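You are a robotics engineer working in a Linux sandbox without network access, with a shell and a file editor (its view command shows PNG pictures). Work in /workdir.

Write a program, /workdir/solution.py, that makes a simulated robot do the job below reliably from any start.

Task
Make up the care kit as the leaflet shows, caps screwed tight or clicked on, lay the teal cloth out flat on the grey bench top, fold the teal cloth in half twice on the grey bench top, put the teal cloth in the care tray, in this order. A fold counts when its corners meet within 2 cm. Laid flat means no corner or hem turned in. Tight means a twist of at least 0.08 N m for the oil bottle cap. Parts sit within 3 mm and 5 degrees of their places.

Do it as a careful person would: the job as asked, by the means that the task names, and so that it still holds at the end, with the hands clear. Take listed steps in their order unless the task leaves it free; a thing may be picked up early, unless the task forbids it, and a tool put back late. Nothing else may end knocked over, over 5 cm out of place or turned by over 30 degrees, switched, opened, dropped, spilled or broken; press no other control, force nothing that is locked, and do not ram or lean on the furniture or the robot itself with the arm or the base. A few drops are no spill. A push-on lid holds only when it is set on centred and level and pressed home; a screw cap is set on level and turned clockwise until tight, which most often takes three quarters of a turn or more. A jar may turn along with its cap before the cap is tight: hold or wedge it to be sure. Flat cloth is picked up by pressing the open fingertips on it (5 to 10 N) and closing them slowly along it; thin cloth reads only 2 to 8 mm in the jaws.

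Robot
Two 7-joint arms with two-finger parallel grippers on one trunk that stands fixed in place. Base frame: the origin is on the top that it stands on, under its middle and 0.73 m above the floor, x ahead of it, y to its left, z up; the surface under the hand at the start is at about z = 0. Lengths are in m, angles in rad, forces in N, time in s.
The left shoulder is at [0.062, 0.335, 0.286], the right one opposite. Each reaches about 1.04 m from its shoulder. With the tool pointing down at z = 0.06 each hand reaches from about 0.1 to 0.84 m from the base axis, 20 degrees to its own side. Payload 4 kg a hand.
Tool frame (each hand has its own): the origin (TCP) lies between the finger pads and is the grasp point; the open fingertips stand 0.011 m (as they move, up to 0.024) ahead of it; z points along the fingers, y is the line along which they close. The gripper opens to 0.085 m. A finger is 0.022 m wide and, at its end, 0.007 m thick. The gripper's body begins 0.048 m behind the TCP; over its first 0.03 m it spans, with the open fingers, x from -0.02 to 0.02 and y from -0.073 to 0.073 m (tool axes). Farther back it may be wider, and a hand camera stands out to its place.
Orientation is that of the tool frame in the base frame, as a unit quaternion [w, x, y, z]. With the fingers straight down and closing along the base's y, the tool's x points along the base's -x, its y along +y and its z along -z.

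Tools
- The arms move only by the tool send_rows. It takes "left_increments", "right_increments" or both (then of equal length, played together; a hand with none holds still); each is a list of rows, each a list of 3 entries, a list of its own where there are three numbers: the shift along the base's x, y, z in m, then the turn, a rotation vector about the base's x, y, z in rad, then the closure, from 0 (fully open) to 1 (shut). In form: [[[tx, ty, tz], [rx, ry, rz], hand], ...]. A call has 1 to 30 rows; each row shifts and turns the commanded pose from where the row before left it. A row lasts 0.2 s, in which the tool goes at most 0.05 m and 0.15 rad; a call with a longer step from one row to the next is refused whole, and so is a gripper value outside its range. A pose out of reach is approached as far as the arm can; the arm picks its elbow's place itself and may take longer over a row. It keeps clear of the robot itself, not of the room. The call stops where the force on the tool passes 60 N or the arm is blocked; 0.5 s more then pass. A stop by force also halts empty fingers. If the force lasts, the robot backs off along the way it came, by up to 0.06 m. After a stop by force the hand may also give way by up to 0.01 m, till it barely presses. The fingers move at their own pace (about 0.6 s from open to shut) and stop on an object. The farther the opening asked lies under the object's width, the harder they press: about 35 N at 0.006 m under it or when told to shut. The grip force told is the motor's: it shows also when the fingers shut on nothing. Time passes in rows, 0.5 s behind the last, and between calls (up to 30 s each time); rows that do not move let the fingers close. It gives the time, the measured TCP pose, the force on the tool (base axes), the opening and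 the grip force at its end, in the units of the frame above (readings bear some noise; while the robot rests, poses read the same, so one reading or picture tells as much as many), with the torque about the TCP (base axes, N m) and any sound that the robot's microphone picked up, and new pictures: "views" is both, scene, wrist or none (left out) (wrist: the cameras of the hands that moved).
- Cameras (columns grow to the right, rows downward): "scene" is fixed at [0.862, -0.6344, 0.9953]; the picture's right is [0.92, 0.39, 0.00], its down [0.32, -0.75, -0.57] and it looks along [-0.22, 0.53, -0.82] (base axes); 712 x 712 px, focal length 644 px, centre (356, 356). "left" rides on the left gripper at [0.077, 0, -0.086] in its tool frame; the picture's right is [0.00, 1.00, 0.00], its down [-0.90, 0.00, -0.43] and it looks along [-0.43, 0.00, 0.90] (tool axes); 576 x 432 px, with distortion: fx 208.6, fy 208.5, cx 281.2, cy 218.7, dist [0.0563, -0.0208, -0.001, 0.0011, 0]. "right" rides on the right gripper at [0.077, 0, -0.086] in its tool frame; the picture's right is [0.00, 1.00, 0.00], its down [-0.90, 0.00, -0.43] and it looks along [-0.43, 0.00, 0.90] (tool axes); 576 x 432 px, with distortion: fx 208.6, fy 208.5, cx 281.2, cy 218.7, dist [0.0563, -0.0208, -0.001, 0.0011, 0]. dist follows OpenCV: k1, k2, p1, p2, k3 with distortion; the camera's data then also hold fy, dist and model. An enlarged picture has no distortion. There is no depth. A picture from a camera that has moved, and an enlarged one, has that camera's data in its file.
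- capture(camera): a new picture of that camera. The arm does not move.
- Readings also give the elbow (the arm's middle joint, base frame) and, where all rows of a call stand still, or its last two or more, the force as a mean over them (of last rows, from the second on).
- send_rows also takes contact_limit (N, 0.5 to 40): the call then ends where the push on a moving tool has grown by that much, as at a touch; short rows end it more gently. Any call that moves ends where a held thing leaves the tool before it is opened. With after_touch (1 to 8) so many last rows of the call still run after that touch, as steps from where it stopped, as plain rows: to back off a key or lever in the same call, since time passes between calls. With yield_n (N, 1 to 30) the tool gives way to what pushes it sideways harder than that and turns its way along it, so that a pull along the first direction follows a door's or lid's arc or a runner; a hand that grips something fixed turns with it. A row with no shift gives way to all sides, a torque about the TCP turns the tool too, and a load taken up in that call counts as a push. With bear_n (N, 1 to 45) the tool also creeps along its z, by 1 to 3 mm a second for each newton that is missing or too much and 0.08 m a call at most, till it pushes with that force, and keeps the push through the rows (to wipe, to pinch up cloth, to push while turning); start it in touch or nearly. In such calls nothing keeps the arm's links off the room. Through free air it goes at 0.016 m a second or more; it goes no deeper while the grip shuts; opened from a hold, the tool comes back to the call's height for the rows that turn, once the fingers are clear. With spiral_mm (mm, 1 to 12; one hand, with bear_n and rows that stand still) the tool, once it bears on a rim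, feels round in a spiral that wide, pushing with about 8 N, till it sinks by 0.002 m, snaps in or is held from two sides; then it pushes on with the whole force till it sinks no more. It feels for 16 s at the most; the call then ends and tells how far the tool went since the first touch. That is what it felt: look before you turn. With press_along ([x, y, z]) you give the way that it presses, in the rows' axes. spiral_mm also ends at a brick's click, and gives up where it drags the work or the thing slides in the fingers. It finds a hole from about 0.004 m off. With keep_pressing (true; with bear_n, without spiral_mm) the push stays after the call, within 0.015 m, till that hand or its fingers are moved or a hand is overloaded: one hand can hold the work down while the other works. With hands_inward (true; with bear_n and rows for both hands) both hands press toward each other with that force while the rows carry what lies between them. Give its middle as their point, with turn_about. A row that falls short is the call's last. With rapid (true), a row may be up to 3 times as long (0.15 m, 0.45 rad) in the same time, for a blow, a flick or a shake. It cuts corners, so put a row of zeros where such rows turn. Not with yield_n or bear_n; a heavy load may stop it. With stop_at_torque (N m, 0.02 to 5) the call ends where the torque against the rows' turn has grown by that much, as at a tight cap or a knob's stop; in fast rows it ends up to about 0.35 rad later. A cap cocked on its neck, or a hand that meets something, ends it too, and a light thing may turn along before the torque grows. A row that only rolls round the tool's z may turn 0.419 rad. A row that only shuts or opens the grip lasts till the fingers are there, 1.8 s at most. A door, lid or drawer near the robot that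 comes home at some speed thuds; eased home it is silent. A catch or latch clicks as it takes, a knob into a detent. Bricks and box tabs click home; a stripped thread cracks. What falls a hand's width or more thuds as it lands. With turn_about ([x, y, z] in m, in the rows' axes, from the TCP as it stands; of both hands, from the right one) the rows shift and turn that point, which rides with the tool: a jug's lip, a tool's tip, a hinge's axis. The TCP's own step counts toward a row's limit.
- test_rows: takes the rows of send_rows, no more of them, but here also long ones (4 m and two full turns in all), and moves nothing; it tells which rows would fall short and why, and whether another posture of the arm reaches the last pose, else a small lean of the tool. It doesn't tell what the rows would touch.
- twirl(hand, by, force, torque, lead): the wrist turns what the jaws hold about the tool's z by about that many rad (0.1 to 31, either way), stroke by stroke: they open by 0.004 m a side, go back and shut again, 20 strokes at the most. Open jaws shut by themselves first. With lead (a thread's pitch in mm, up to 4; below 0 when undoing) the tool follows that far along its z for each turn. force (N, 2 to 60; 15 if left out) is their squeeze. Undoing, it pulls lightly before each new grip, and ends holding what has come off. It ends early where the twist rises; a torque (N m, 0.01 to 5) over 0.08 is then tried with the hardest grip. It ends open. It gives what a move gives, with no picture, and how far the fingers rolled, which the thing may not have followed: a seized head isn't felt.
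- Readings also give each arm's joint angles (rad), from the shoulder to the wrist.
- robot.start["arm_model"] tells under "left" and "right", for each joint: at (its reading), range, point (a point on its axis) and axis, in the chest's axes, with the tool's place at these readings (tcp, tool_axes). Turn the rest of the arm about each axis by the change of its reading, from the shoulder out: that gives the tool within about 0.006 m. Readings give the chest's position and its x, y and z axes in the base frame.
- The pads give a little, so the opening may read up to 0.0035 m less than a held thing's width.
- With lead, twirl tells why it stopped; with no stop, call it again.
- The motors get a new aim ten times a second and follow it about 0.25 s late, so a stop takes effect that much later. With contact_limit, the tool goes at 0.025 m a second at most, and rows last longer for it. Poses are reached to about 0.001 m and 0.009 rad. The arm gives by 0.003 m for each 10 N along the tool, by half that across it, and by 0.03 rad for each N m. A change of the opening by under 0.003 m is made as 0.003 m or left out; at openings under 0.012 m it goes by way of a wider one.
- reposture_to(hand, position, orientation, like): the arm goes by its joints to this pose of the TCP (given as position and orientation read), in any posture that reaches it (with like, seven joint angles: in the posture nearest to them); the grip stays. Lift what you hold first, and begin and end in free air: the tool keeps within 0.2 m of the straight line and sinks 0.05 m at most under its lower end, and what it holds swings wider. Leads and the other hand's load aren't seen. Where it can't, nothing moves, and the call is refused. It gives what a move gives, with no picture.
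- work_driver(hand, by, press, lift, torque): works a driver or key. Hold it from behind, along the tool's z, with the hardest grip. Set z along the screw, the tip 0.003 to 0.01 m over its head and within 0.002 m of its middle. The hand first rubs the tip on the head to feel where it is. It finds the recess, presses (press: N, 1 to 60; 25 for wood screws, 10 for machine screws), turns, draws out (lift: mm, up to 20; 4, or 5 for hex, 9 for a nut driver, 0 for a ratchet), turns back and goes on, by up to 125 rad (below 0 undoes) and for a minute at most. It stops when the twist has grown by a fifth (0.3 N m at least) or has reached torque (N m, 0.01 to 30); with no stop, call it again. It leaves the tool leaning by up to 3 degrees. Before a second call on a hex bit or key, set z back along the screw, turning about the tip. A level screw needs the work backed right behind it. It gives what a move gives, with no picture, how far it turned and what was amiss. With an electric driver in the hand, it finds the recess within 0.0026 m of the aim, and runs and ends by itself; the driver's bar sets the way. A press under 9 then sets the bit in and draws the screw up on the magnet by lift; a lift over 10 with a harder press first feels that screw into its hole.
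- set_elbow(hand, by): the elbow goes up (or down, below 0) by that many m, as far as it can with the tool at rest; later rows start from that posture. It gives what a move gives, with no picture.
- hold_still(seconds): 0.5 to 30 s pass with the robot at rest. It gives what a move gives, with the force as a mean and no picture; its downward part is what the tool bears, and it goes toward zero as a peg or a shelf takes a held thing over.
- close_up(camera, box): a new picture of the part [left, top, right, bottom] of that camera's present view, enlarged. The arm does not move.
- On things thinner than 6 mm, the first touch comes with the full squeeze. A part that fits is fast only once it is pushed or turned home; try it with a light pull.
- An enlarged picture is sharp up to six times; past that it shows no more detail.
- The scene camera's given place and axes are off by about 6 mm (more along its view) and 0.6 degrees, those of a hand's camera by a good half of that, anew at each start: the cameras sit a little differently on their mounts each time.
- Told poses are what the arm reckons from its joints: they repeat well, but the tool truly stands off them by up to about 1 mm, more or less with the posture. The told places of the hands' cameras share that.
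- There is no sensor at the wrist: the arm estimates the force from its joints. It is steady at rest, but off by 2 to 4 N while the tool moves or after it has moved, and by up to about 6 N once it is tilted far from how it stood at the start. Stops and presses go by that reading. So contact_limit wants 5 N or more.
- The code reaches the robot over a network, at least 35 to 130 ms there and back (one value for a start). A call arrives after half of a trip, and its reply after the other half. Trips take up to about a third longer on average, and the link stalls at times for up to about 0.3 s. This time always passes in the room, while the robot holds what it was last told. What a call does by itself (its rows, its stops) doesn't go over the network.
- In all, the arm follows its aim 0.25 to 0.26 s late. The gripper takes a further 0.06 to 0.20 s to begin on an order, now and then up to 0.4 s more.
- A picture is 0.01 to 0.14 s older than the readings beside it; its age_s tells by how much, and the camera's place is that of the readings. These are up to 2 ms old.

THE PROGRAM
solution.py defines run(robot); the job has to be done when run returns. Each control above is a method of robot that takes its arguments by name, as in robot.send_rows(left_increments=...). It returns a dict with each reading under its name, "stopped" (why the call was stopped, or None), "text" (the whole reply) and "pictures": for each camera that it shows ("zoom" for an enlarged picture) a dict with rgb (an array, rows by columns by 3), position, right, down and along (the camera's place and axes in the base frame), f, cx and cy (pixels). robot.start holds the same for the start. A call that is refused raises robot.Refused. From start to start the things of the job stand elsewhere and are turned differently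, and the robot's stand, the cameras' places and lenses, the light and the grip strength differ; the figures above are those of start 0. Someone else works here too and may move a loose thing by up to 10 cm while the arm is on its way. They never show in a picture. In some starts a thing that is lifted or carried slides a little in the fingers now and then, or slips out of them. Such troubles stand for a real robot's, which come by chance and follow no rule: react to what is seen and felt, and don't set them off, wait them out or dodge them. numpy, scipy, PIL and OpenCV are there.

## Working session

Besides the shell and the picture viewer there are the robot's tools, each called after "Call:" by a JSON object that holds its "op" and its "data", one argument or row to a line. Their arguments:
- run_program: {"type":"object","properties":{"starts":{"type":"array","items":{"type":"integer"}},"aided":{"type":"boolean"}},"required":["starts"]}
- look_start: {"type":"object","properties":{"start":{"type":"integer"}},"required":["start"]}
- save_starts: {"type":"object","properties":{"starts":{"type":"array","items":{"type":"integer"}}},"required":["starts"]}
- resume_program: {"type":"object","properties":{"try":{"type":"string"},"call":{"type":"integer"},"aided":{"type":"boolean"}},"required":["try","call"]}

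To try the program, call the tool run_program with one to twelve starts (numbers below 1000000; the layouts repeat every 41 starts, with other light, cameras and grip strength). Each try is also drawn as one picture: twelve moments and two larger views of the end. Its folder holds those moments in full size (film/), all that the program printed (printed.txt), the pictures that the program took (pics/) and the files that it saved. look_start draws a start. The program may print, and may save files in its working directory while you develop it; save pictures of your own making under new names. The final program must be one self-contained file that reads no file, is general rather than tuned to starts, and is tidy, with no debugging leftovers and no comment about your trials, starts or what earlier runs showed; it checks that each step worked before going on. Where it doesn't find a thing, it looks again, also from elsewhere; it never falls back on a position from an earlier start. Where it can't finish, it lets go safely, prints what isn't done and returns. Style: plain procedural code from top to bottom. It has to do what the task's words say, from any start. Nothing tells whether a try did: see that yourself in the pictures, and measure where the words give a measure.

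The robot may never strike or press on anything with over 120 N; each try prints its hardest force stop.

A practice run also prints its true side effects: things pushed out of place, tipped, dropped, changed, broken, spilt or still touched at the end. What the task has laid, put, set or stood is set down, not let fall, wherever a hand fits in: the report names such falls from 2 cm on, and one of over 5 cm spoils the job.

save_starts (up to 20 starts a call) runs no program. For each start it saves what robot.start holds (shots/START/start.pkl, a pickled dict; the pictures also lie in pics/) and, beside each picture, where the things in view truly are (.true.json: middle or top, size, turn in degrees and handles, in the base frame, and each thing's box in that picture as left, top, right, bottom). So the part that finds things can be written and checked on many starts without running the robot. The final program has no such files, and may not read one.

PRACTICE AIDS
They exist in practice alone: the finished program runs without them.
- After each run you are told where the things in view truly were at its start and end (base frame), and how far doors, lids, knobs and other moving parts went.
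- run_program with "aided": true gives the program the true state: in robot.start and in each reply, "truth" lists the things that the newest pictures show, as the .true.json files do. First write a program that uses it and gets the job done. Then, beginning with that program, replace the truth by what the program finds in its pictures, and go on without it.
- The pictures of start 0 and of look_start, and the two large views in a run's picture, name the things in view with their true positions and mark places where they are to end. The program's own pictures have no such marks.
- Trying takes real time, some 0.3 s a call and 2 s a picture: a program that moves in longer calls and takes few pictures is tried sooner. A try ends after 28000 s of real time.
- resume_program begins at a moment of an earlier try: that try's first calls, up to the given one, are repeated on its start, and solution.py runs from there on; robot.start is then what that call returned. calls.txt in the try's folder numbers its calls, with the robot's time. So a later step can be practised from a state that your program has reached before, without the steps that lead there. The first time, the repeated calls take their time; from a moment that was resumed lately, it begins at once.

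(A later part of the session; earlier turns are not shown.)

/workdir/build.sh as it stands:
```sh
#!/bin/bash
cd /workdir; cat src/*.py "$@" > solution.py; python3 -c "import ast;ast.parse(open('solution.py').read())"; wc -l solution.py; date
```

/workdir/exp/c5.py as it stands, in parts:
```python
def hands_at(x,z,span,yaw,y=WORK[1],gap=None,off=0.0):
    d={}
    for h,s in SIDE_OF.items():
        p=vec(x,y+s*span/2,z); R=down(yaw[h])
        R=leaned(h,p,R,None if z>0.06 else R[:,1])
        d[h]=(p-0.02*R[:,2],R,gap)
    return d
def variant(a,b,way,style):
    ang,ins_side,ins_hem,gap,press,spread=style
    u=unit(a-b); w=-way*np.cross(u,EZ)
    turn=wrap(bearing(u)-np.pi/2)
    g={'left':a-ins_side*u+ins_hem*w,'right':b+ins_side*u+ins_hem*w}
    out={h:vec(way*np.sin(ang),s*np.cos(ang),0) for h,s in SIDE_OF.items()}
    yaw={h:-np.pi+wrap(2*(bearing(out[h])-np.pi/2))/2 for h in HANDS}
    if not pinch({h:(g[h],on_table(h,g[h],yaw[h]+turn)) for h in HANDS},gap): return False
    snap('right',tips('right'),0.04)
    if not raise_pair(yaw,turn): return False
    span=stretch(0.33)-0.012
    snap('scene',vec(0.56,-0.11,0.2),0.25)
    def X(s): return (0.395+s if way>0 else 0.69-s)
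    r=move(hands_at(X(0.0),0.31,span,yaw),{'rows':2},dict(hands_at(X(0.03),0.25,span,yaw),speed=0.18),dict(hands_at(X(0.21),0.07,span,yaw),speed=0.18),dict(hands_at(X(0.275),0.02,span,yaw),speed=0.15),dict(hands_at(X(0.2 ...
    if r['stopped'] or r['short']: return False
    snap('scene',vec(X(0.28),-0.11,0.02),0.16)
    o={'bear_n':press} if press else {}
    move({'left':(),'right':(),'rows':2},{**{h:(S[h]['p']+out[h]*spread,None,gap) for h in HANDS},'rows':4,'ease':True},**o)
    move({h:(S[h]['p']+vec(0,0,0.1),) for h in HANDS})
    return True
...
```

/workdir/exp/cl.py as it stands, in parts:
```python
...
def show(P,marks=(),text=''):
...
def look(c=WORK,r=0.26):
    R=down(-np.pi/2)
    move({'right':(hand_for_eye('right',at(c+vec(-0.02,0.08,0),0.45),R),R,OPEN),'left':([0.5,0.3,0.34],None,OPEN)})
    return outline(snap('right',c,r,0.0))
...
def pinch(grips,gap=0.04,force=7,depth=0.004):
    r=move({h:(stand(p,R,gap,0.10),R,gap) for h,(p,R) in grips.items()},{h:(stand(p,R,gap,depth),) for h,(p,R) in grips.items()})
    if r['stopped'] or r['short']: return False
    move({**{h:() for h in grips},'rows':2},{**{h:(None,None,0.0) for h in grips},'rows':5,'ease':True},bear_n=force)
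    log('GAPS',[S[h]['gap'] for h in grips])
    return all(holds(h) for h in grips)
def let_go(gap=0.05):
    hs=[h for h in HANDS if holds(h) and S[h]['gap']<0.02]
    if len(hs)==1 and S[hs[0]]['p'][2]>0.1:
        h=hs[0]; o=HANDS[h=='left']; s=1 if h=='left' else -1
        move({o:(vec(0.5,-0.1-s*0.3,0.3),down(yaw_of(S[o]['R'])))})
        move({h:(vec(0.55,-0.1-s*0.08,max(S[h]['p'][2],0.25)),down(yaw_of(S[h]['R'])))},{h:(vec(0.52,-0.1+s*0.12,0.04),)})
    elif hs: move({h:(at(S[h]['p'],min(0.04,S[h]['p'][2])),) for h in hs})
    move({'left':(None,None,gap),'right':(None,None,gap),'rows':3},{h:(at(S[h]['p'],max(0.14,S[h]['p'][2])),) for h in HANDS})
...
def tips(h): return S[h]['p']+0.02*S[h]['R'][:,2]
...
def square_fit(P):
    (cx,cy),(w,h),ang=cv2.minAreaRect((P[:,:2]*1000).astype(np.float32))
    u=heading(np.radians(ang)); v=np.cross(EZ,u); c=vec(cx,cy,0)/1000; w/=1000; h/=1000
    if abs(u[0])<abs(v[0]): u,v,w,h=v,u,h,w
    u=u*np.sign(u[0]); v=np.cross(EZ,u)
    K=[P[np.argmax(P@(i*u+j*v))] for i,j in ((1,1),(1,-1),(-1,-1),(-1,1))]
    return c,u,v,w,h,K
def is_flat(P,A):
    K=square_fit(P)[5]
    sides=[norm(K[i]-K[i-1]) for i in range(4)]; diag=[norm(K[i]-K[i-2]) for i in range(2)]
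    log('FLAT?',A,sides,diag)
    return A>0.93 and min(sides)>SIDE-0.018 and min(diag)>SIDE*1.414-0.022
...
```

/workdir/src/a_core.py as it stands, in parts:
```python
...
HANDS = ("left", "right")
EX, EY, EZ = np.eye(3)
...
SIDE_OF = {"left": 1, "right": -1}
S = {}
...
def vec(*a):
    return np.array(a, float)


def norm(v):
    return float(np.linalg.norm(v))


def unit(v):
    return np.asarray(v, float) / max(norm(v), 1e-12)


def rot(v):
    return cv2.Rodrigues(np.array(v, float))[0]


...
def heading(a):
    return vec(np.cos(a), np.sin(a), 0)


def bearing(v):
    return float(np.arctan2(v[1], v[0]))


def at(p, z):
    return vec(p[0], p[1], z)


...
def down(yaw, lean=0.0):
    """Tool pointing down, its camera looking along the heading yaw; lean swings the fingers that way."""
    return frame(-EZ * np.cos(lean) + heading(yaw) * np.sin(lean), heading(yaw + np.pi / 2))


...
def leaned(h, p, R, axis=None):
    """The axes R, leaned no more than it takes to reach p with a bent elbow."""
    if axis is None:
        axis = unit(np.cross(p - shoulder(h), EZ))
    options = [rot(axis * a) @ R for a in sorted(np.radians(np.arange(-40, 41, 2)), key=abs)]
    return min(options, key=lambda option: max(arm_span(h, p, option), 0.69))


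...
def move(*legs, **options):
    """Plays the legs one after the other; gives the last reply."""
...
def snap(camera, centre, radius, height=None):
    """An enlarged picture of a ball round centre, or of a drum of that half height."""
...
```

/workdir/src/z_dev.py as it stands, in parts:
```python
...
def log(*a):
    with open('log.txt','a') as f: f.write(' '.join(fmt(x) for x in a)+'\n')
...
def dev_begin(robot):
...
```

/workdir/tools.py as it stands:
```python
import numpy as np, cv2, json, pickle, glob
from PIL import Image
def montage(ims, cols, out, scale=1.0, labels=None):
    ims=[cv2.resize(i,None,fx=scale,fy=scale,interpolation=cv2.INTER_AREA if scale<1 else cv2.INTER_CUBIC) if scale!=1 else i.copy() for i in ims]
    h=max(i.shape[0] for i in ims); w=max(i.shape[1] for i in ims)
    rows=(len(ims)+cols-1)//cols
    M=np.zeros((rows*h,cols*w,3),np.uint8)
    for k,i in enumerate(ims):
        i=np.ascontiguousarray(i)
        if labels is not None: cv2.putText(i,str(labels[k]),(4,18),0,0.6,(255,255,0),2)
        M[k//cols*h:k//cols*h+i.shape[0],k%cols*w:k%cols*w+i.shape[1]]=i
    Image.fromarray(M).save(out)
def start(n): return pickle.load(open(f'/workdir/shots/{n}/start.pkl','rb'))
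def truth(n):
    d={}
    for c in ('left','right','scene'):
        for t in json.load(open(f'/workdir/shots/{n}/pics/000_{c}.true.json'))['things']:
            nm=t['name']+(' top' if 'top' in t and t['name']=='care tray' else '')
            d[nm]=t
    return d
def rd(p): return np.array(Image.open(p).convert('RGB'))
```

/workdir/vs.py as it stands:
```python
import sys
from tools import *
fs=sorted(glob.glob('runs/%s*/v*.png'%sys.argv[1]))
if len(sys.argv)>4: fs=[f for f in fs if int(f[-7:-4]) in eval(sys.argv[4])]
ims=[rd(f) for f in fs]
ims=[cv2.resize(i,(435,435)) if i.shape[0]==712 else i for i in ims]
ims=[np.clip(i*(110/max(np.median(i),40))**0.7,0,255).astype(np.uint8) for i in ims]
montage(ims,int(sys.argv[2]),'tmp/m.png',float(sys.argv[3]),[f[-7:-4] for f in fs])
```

Call:
{"op": "resume_program", "data": {
  "try": "008_start9",
  "call": 50,
  "aided": true
}}

```text
start 9: the program ran to its end; ended at 249 s after 56 calls; force stops 0; side effects: none; picture: runs/011_start9/film.png
truly, at the start (base frame, m): care tray middle [0.555, 0.289, 0.015], turned 91.0 degrees; beeswax tin middle [0.591, 0.459, 0.028], turned 144.0 degrees; wood soap bottle middle [0.654, 0.535, 0.054], turned -179.0 degrees; worktop oil bottle middle [0.4, 0.446, 0.055], turned 111.0 degrees; oil bottle cap middle [0.515, 0.481, 0.017], turned -146.0 degrees; soap bottle cap middle [0.56, 0.538, 0.018], turned 90.0 degrees; beeswax tin lid middle [0.575, 0.616, 0.007], turned -131.0 degrees; teal cloth middle [0.511, 0.011, 0.019], its own corners [[0.533, -0.102, 0.001], [0.51, 0.001, 0.001], [0.423, 0.113, 0.001], [0.561, -0.009, 0.024]], 21% lying open; grey bench top top [0.34, 0.113, 0.0], turned 90.0 degrees; care tray top [0.59, 0.29, 0.006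], turned 91.0 degrees; worktop care leaflet middle [0.26, 0.112, 0.133], turned 90.0 degrees; beige shorts middle [0.217, 0.555, 0.037], its own corners (two of the hem, then the upper outer ends) [[0.226, 0.606, 0.005], [0.106, 0.599, 0.005], [0.093, 0.49, 0.009], [0.243, 0.465, 0.007]], the middle of its top edge [0.138, 0.537, 0.005], 19% lying open; care goods board middle [0.56, 0.5, 0.004], turned 90.0 degrees; clothes tub middle [0.204, 0.561, 0.03], turned 180.0 degrees; laser bracket middle [0.76, 0.723, 0.311], slid to -0.0 (shut 0.0, open 0.16)
truly, at the end (base frame, m): care tray middle [0.555, 0.289, 0.015], turned 91.0 degrees; beeswax tin middle [0.591, 0.459, 0.028], turned 144.0 degrees; wood soap bottle middle [0.654, 0.535, 0.054], turned -179.0 degrees; worktop oil bottle middle [0.4, 0.446, 0.055], turned 111.0 degrees; oil bottle cap middle [0.515, 0.481, 0.017], turned -146.0 degrees; soap bottle cap middle [0.56, 0.538, 0.018], turned 90.0 degrees; beeswax tin lid middle [0.575, 0.616, 0.007], turned -131.0 degrees; teal cloth middle [0.509, -0.111, 0.003], its own corners [[0.394, 0.035, 0.005], [0.406, -0.249, 0.001], [0.597, -0.256, 0.001], [0.636, 0.025, 0.001]], 83% lying open; grey bench top top [0.34, 0.113, 0.0], turned 90.0 degrees; care tray top [0.59, 0.29, 0.006], turned 91.0 degrees; care goods board middle [0.56, 0.5, 0.004], turned 90.0 degrees; worktop care leaflet middle [0.26, 0.112, 0.133], turned 90.0 degrees
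truly, parts that move: laser bracket slides from 0 (shut) to 160 (open) mm: -0 at the start, -0 to -0 on the way, -0 at the end
```

```bash
cd /workdir; grep -v "^  snap" runs/011*/log.txt | grep -v "^  mv.*) $" | grep "OFF\|stop\|^[A-Z]" | cut -c1-330 ; python3 vs.py 011 4 0.66
```

```text
FLAT? 0.8677 (0.2654 0.2846 0.2397 0.2988) (0.3822 0.3889)
TRUTH ((0.449 0.04 0.001) (0.454 -0.252 0.001) (0.662 -0.26 0.001) (0.702 0.023 0.001)) 0.85 0.019
STYLE (0 0.026 0.008 0.04 5 0.024)
GAPS (0.0061 0.0)
FLAT? 0.8515 (0.2689 0.2855 0.2347 0.2792) (0.3747 0.3812)
TRUTH ((0.443 0.038 0.001) (0.448 -0.238 0.001) (0.646 -0.257 0.001) (0.702 0.024 0.002)) 0.82 0.018
STYLE (0.7854 0.021 0.021 0.04 5 0.024)
GAPS (0.0019 0.0019)
  mv t=152.5 w=111 (l 1 [0.5478, 0.0103, 0.3469] e [-1.2, -45.2, 0.4] gap 0.0019 F [-0.1, -2.9, 0.2] q7 -1.323 OFF) (r 1 [0.5497, -0.2306, 0.3481] e [0.2, 43.7, 0.4] gap 0.0019 F [-1.2, 6.3, 1.3] q7 -0.689 OFF) stopped in row 1 (left hand): the force on the tool changed by as much as was asked; the commanded pose now lies on the
STRETCH 0.2409 [-0.1, -2.9, 0.2] [-1.2, 6.3, 1.3]
FLAT? 0.858 (0.2347 0.2922 0.2628 0.2941) (0.3716 0.3964)
TRUTH ((0.38 0.048 0.001) (0.384 -0.247 0.001) (0.639 -0.245 0.002) (0.574 0.04 0.001)) 0.83 0.019
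STYLE (0 0.016 0.008 0.04 0 0.02)
GAPS (0.0083 0.0064)
  mv t=181.1 w=254 (l 1 [0.5472, 0.0226, 0.3438] e [-0.7, -32.9, -0.6] gap 0.0024 F [0.0, -5.1, 0.4] q7 -0.543 OFF) (r 1 [0.5483, -0.2415, 0.3466] e [-0.2, 32.9, 0.3] gap 0.0016 F [0.0, 7.4, 2.4] q7 0.068 OFF) stopped in row 1 (left hand): the force on the tool changed by as much as was asked; the commanded pose now lies on the 
STRETCH 0.264 [0.0, -5.1, 0.4] [0.0, 7.4, 2.4]
FLAT? 0.918 (0.2155 0.2931 0.2729 0.2944) (0.3594 0.4013)
TRUTH ((0.48 0.069 0.002) (0.448 -0.225 0.001) (0.703 -0.247 0.014) (0.672 0.005 0.006)) 0.89 0.014
STYLE (0.7854 0.015 0.015 0.04 0 0.02)
GAPS (0.0048 0.0056)
  mv t=208.3 w=372 (l 10 [0.4862, 0.0518, 0.0942] e [-63.8, 32.3, -255.8] gap 0.0019 F [0.8, 1.3, 0.6] q7 -1.204 OFF) (r 10 [0.4619, -0.2139, 0.0961] e [-88.1, 25.6, -253.9] gap 0.0 F [0.5, 2.9, 1.1] q7 -0.642 OFF) stopped in row 3 (right hand): the held thing left the tool; the commanded pose is now the measured one
FLAT? 0.8864 (0.2098 0.2917 0.2644 0.2724) (0.3429 0.3904)
TRUTH ((0.476 0.076 0.006) (0.436 -0.197 0.001) (0.681 -0.24 0.014) (0.662 0.011 0.006)) 0.86 0.017
STYLE (1.5608 0.008 0.008 0.04 0 0.0)
GAPS (0.0019 0.0016)
  mv t=234.3 w=484 (l 1 [0.5476, 0.0284, 0.3461] e [0.0, -26.8, 0.4] gap 0.0019 F [0.6, -0.6, 0.7] q7 -1.997 OFF) (r 1 [0.5499, -0.2473, 0.3478] e [-0.2, 27.5, -1.3] gap 0.0016 F [-0.9, 3.9, 1.4] q7 -1.391 OFF) stopped in row 1 (right hand): the force on the tool changed by as much as was asked; the commanded pose now lies on th
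STRETCH 0.2757 [0.6, -0.6, 0.7] [-0.9, 3.9, 1.4]
FLAT? 0.8549 (0.2495 0.2865 0.2303 0.2825) (0.3627 0.381)
TRUTH ((0.394 0.035 0.005) (0.406 -0.249 0.001) (0.597 -0.256 0.001) (0.636 0.025 0.001)) 0.83 0.02
```

View /workdir/tmp/m.png

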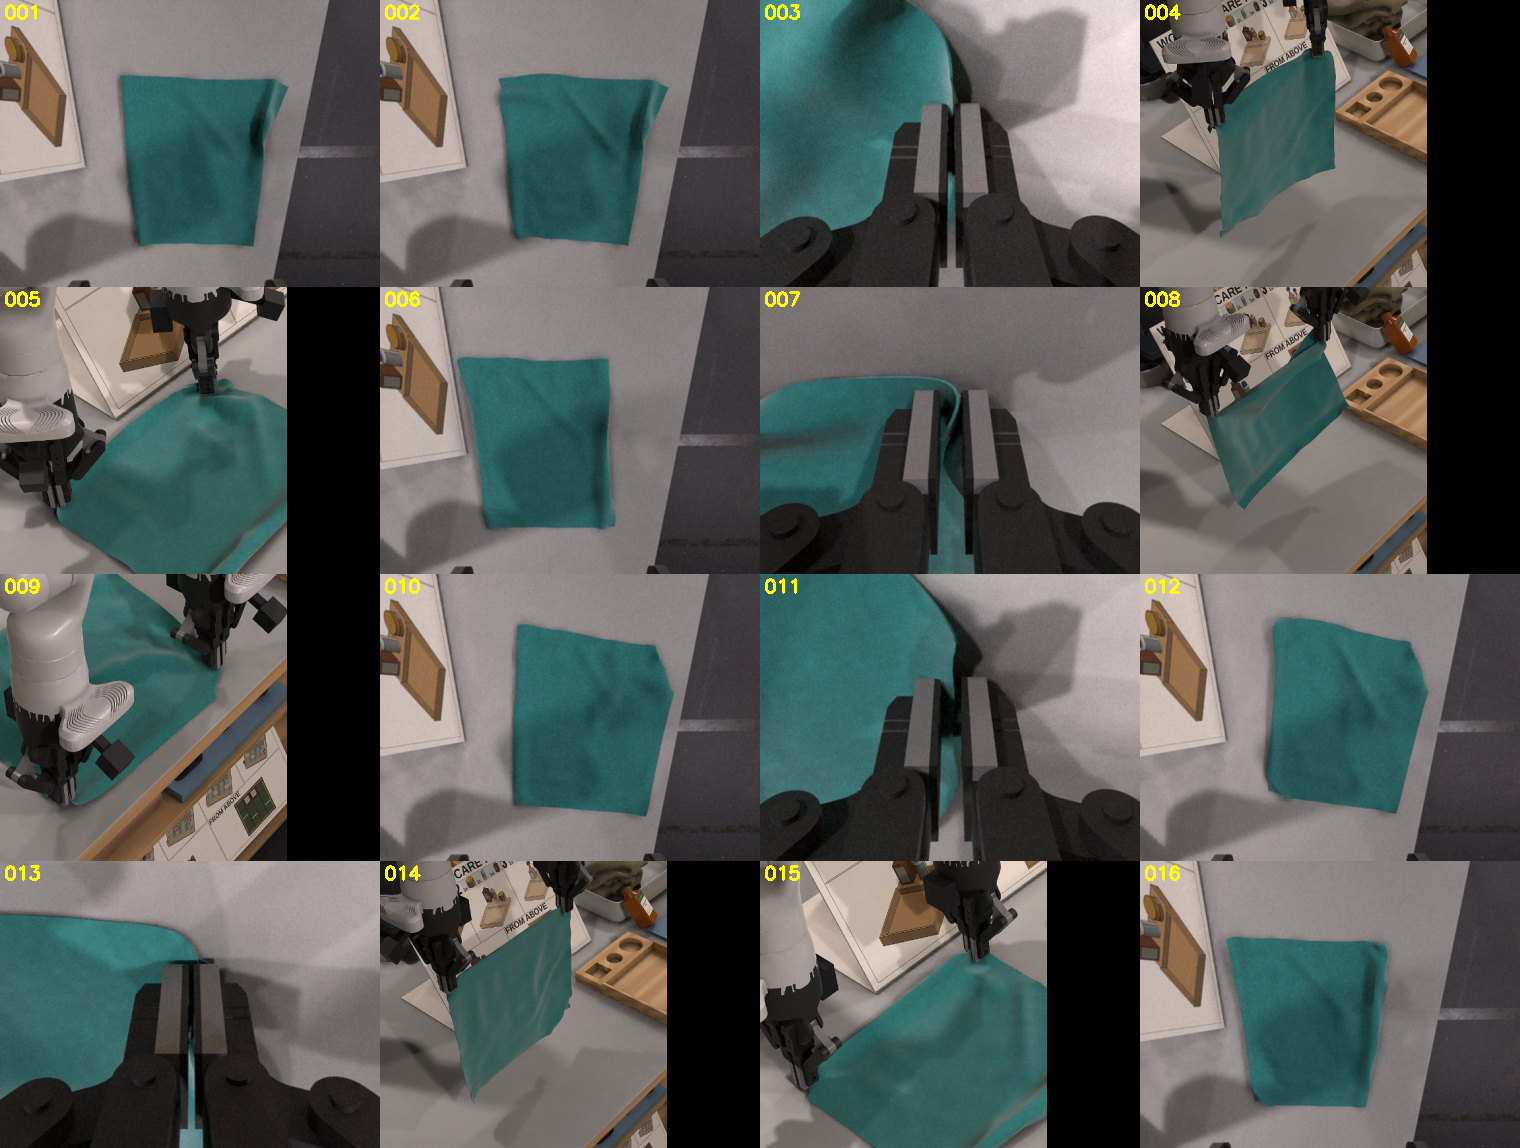

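```bash
cd /workdir
python3 - <<'E'
s=open('/workdir/exp/cl.py').read()
s=s.replace("'rows':5,'ease':True},bear_n=force)","'rows':5,'ease':True},{'rows':2},bear_n=force)")
open('/workdir/exp/cl.py','w').write(s)
s=open('/workdir/exp/c5.py').read()
s=s[:s.index('def run')]
a=s.index("    def X(s)"); b=s.index("    if r['stopped'] or r['short']: return False\n    snap('scene',vec(X")
s=s[:a]+'''    def X(s): return (0.372+s if way>0 else 0.715-s)
    move(dict(hands_at(X(0.0),0.295,span,yaw),speed=0.12),{'rows':5})
    snap('scene',vec(X(0),-0.11,0.15),0.2)
    r=move(dict(hands_at(X(0.07),0.235,span,yaw),speed=0.24),dict(hands_at(X(0.245),0.055,span,yaw),speed=0.18),dict(hands_at(X(0.29),0.018,span,yaw),speed=0.15),dict(hands_at(X(0.30),0.007,span,yaw),speed=0.05))
'''+s[b:]
s=s.replace("    snap('right',tips('right'),0.04)\n","").replace("    snap('scene',vec(0.56,-0.11,0.2),0.25)\n","").replace("    snap('scene',vec(X(0.28),-0.11,0.02),0.16)\n","")
s+='''
def duo(c,z,line,span,yaw,splay=0.0,gap=None):
    d={}
    for h,s in SIDE_OF.items():
        p=at(c+s*heading(line)*span/2,z); R=rot(np.cross(EZ,heading(line))*s*splay)@down(yaw[h]+line)
        R=leaned(h,p,R,None if z>0.06 else R[:,1])
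        d[h]=(p-0.02*R[:,2],R,gap)
    return d
def crease(a,b,line2,way,end,length,thick,splay,gap,yaw):
    line=bearing(a-b); span=norm(a-b); c=(a+b)/2
    D=duo(c,0.0,line,span,yaw,splay)
    move(duo(c,0.15,line,span+0.08,yaw,splay,gap))
    if not pinch({h:(p,D[h][1]) for h,p in zip(HANDS,(a,b))},gap,depth=0.002+thick): return False
    d=way*heading(line2-np.pi/2)
    def P(s,z,sp): return dict(duo(end-s*d,z,line2,span,yaw,splay),speed=sp)
    r=move(dict(duo(c,length*0.7,line,span,yaw,splay),speed=0.15),dict(duo(c,length+0.025,line,span,yaw,splay),speed=0.15),P(length+0.03,length+0.01,0.12),{'rows':4})
    snap('scene',at(end-0.17*d,0.08),0.16)
    if r['stopped'] or r['short']: return False
    r=move(P(length-0.03,length-0.04,0.2),P(0.03,0.035+thick,0.14),P(0,0.006+2*thick,0.08))
    snap('scene',at(end,0.02),0.16)
    move({**{h:(S[h]['p']+0.008*d,None,0.02+4*thick) for h in HANDS},'rows':3,'ease':True},dict({h:(S[h]['p']+0.03*d+0.012*EZ,) for h in HANDS},speed=0.06),{h:(S[h]['p']+0.04*d+0.12*EZ,) for h in HANDS})
    return True
def run(robot):
    dev_begin(robot)
    way=-1
    for k in range(4):
        P,A=look(); flat=is_flat(P,A); show(P,[],'A%.2f'%A)
        if flat and k>1: break
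        K=square_fit(P)[5]
        a,b=(K[3],K[2]) if way<0 else (K[0],K[1])
        if variant(a,b,way,(np.pi/4,0.022,0.022,0.04,5,0.024)): way=-way
        else: let_go()
    else:
        P,A=look(); is_flat(P,A); show(P,[],'A%.2f'%A)
    c,u,v,w,h,K=square_fit(P)
    a,b=(K[0]+K[3])/2,(K[1]+K[2])/2; d=unit(a-b); a,b=a-0.018*d,b+0.018*d
    crease(a,b,np.radians(125),1,vec(0.56,-0.08,0),0.145,0.002,0,0.04,{'left':-np.pi,'right':-np.pi})
    P,A=look(); show(P,[],'A%.2f'%A)
    (cx,cy),(w,h),ang=cv2.minAreaRect((P[:,:2]*1000).astype(np.float32)); c=vec(cx,cy,0)/1000
    d=heading(np.radians(ang+(90 if w>h else 0))); d*=np.sign(d[1]); w=min(w,h)/1000
    a,b=c+(w/2-0.017)*d,c-(w/2-0.017)*d
    crease(a,b,np.radians(90),1,vec(0.58,-0.08,0),0.145,0.004,0.14,0.05,{'left':-np.pi,'right':0})
    P,A=look(); show(P,[],'A%.2f'%A)
'''
open('/workdir/exp/c6.py','w').write(s)
E
./build.sh exp/cl.py exp/c6.py
cat > lg.sh <<'E'
#!/bin/bash
for f in /workdir/runs/$1*/log.txt; do echo "== $f"; grep "OFF\|stop\|^[A-Za-z]" $f | grep -v "changed by as much" | cut -c1-${2:-300}; done
E
chmod +x lg.sh
```

```text
617 solution.py
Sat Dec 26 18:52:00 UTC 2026
```

Call:
{"op": "resume_program", "data": {
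  "try": "008_start9",
  "call": 50,
  "aided": true
}}

```text
start 9: the program ran to its end; ended at 280 s after 66 calls; force stops 0; side effects: none; picture: runs/012_start9/film.png
truly, at the start (base frame, m): care tray middle [0.555, 0.289, 0.015], turned 91.0 degrees; beeswax tin middle [0.591, 0.459, 0.028], turned 144.0 degrees; wood soap bottle middle [0.654, 0.535, 0.054], turned -179.0 degrees; worktop oil bottle middle [0.4, 0.446, 0.055], turned 111.0 degrees; oil bottle cap middle [0.515, 0.481, 0.017], turned -146.0 degrees; soap bottle cap middle [0.56, 0.538, 0.018], turned 90.0 degrees; beeswax tin lid middle [0.575, 0.616, 0.007], turned -131.0 degrees; teal cloth middle [0.511, 0.011, 0.019], its own corners [[0.533, -0.102, 0.001], [0.51, 0.001, 0.001], [0.423, 0.113, 0.001], [0.561, -0.009, 0.024]], 21% lying open; grey bench top top [0.34, 0.113, 0.0], turned 90.0 degrees; care tray top [0.59, 0.29, 0.006], turned 91.0 degrees; worktop care leaflet middle [0.26, 0.112, 0.133], turned 90.0 degrees; beige shorts middle [0.217, 0.555, 0.037], its own corners (two of the hem, then the upper outer ends) [[0.226, 0.606, 0.005], [0.106, 0.599, 0.005], [0.093, 0.49, 0.009], [0.243, 0.465, 0.007]], the middle of its top edge [0.138, 0.537, 0.005], 19% lying open; care goods board middle [0.56, 0.5, 0.004], turned 90.0 degrees; clothes tub middle [0.204, 0.561, 0.03], turned 180.0 degrees; laser bracket middle [0.76, 0.723, 0.311], slid to -0.0 (shut 0.0, open 0.16)
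truly, at the end (base frame, m): care tray middle [0.555, 0.289, 0.015], turned 91.0 degrees; beeswax tin middle [0.591, 0.459, 0.028], turned 144.0 degrees; wood soap bottle middle [0.654, 0.535, 0.054], turned -179.0 degrees; worktop oil bottle middle [0.4, 0.446, 0.055], turned 111.0 degrees; oil bottle cap middle [0.515, 0.481, 0.017], turned -146.0 degrees; soap bottle cap middle [0.56, 0.538, 0.018], turned 90.0 degrees; beeswax tin lid middle [0.575, 0.616, 0.007], turned -131.0 degrees; teal cloth middle [0.515, -0.065, 0.008], its own corners [[0.432, -0.018, 0.003], [0.454, -0.129, 0.001], [0.476, -0.208, 0.008], [0.524, -0.034, 0.002]], 35% lying open; grey bench top top [0.34, 0.113, 0.0], turned 90.0 degrees; care tray top [0.59, 0.29, 0.006], turned 91.0 degrees; worktop care leaflet middle [0.26, 0.112, 0.133], turned 90.0 degrees; care goods board middle [0.56, 0.5, 0.004], turned 90.0 degrees
truly, parts that move: laser bracket slides from 0 (shut) to 160 (open) mm: -0 at the start, -0 to -0 on the way, -0 at the end
```

```bash
cd /workdir; ./lg.sh 012; python3 vs.py 012 4 0.66
```

```text
== /workdir/runs/012_start9/log.txt
FLAT? 0.8679 (0.2645 0.285 0.2392 0.299) (0.3825 0.3881)
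TRUTH ((0.449 0.04 0.001) (0.454 -0.252 0.001) (0.662 -0.26 0.001) (0.702 0.023 0.001)) 0.85 0.019
GAPS (0.0013 0.0019)
  mv t=133.9 w=85 (l 1 [0.5488, 0.0326, 0.3451] e [-0.4, -22.7, -0.1] gap 0.0 F [0.4, 0.1, 0.9] q7 -1.288 OFF) (r 1 [0.5487, -0.2525, 0.3477] e [-0.6, 22.2, -0.7] gap 0.0019 F [-0.1, 1.9, 1.4] q7 -0.66 OFF) stopped in row 1 (left hand): the held thing left the tool; the commanded pose is now the mea
STRETCH 0.2852 [0.4, 0.1, 0.9] [-0.1, 1.9, 1.4]
FLAT? 0.5383 (0.2651 0.1494 0.3198 0.0297) (0.2795 0.3191)
TRUTH ((0.588 -0.257 0.008) (0.393 -0.257 0.001) (0.572 -0.27 0.001) (0.629 -0.256 0.001)) 0.52 0.035
GAPS (0.0088 0.0024)
  mv t=162.5 w=229 (l 10 [0.5447, -0.0559, 0.3452] e [-3.1, 5.3, -4.6] gap 0.0019 F [-4.4, 6.7, 4.2] q7 0.056 ) (r 10 [0.5529, -0.1678, 0.3464] e [2.9, -10.7, -3.6] gap 0.0024 F [7.0, -4.4, -1.6] q7 0.628 OFF)
FLAT? 0.2599 (0.0749 0.2397 0.0318 0.2459) (0.2588 0.2353)
TRUTH ((0.55 -0.101 0.012) (0.518 -0.034 0.003) (0.541 -0.204 0.001) (0.545 -0.151 0.003)) 0.26 0.043
GAPS (0.0067 0.0029)
STRETCH 0.2053 [0.2, -2.0, 0.2] [1.3, 5.0, 2.2]
FLAT? 0.2779 (0.1116 0.241 0.0304 0.2465) (0.2493 0.252)
TRUTH ((0.658 -0.037 0.001) (0.59 0.002 0.001) (0.7 -0.193 0.011) (0.614 -0.115 0.001)) 0.27 0.045
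GAPS (0.0019 0.0077)
STRETCH 0.2716 [-0.2, -3.0, 1.5] [-0.3, 5.3, 2.0]
FLAT? 0.7446 (0.2726 0.2708 0.1802 0.2901) (0.3333 0.3803)
TRUTH ((0.642 -0.027 0.001) (0.375 0.044 0.001) (0.476 -0.21 0.007) (0.569 -0.289 0.001)) 0.73 0.02
GAPS (0.0019 0.0019)
TRUTH ((0.402 -0.04 0.004) (0.398 -0.019 0.001) (0.493 -0.265 0.004) (0.632 -0.207 0.001)) 0.56 0.02
GAPS (0.0016 0.0024)
TRUTH ((0.432 -0.018 0.003) (0.454 -0.129 0.001) (0.476 -0.208 0.008) (0.524 -0.034 0.002)) 0.35 0.029
```

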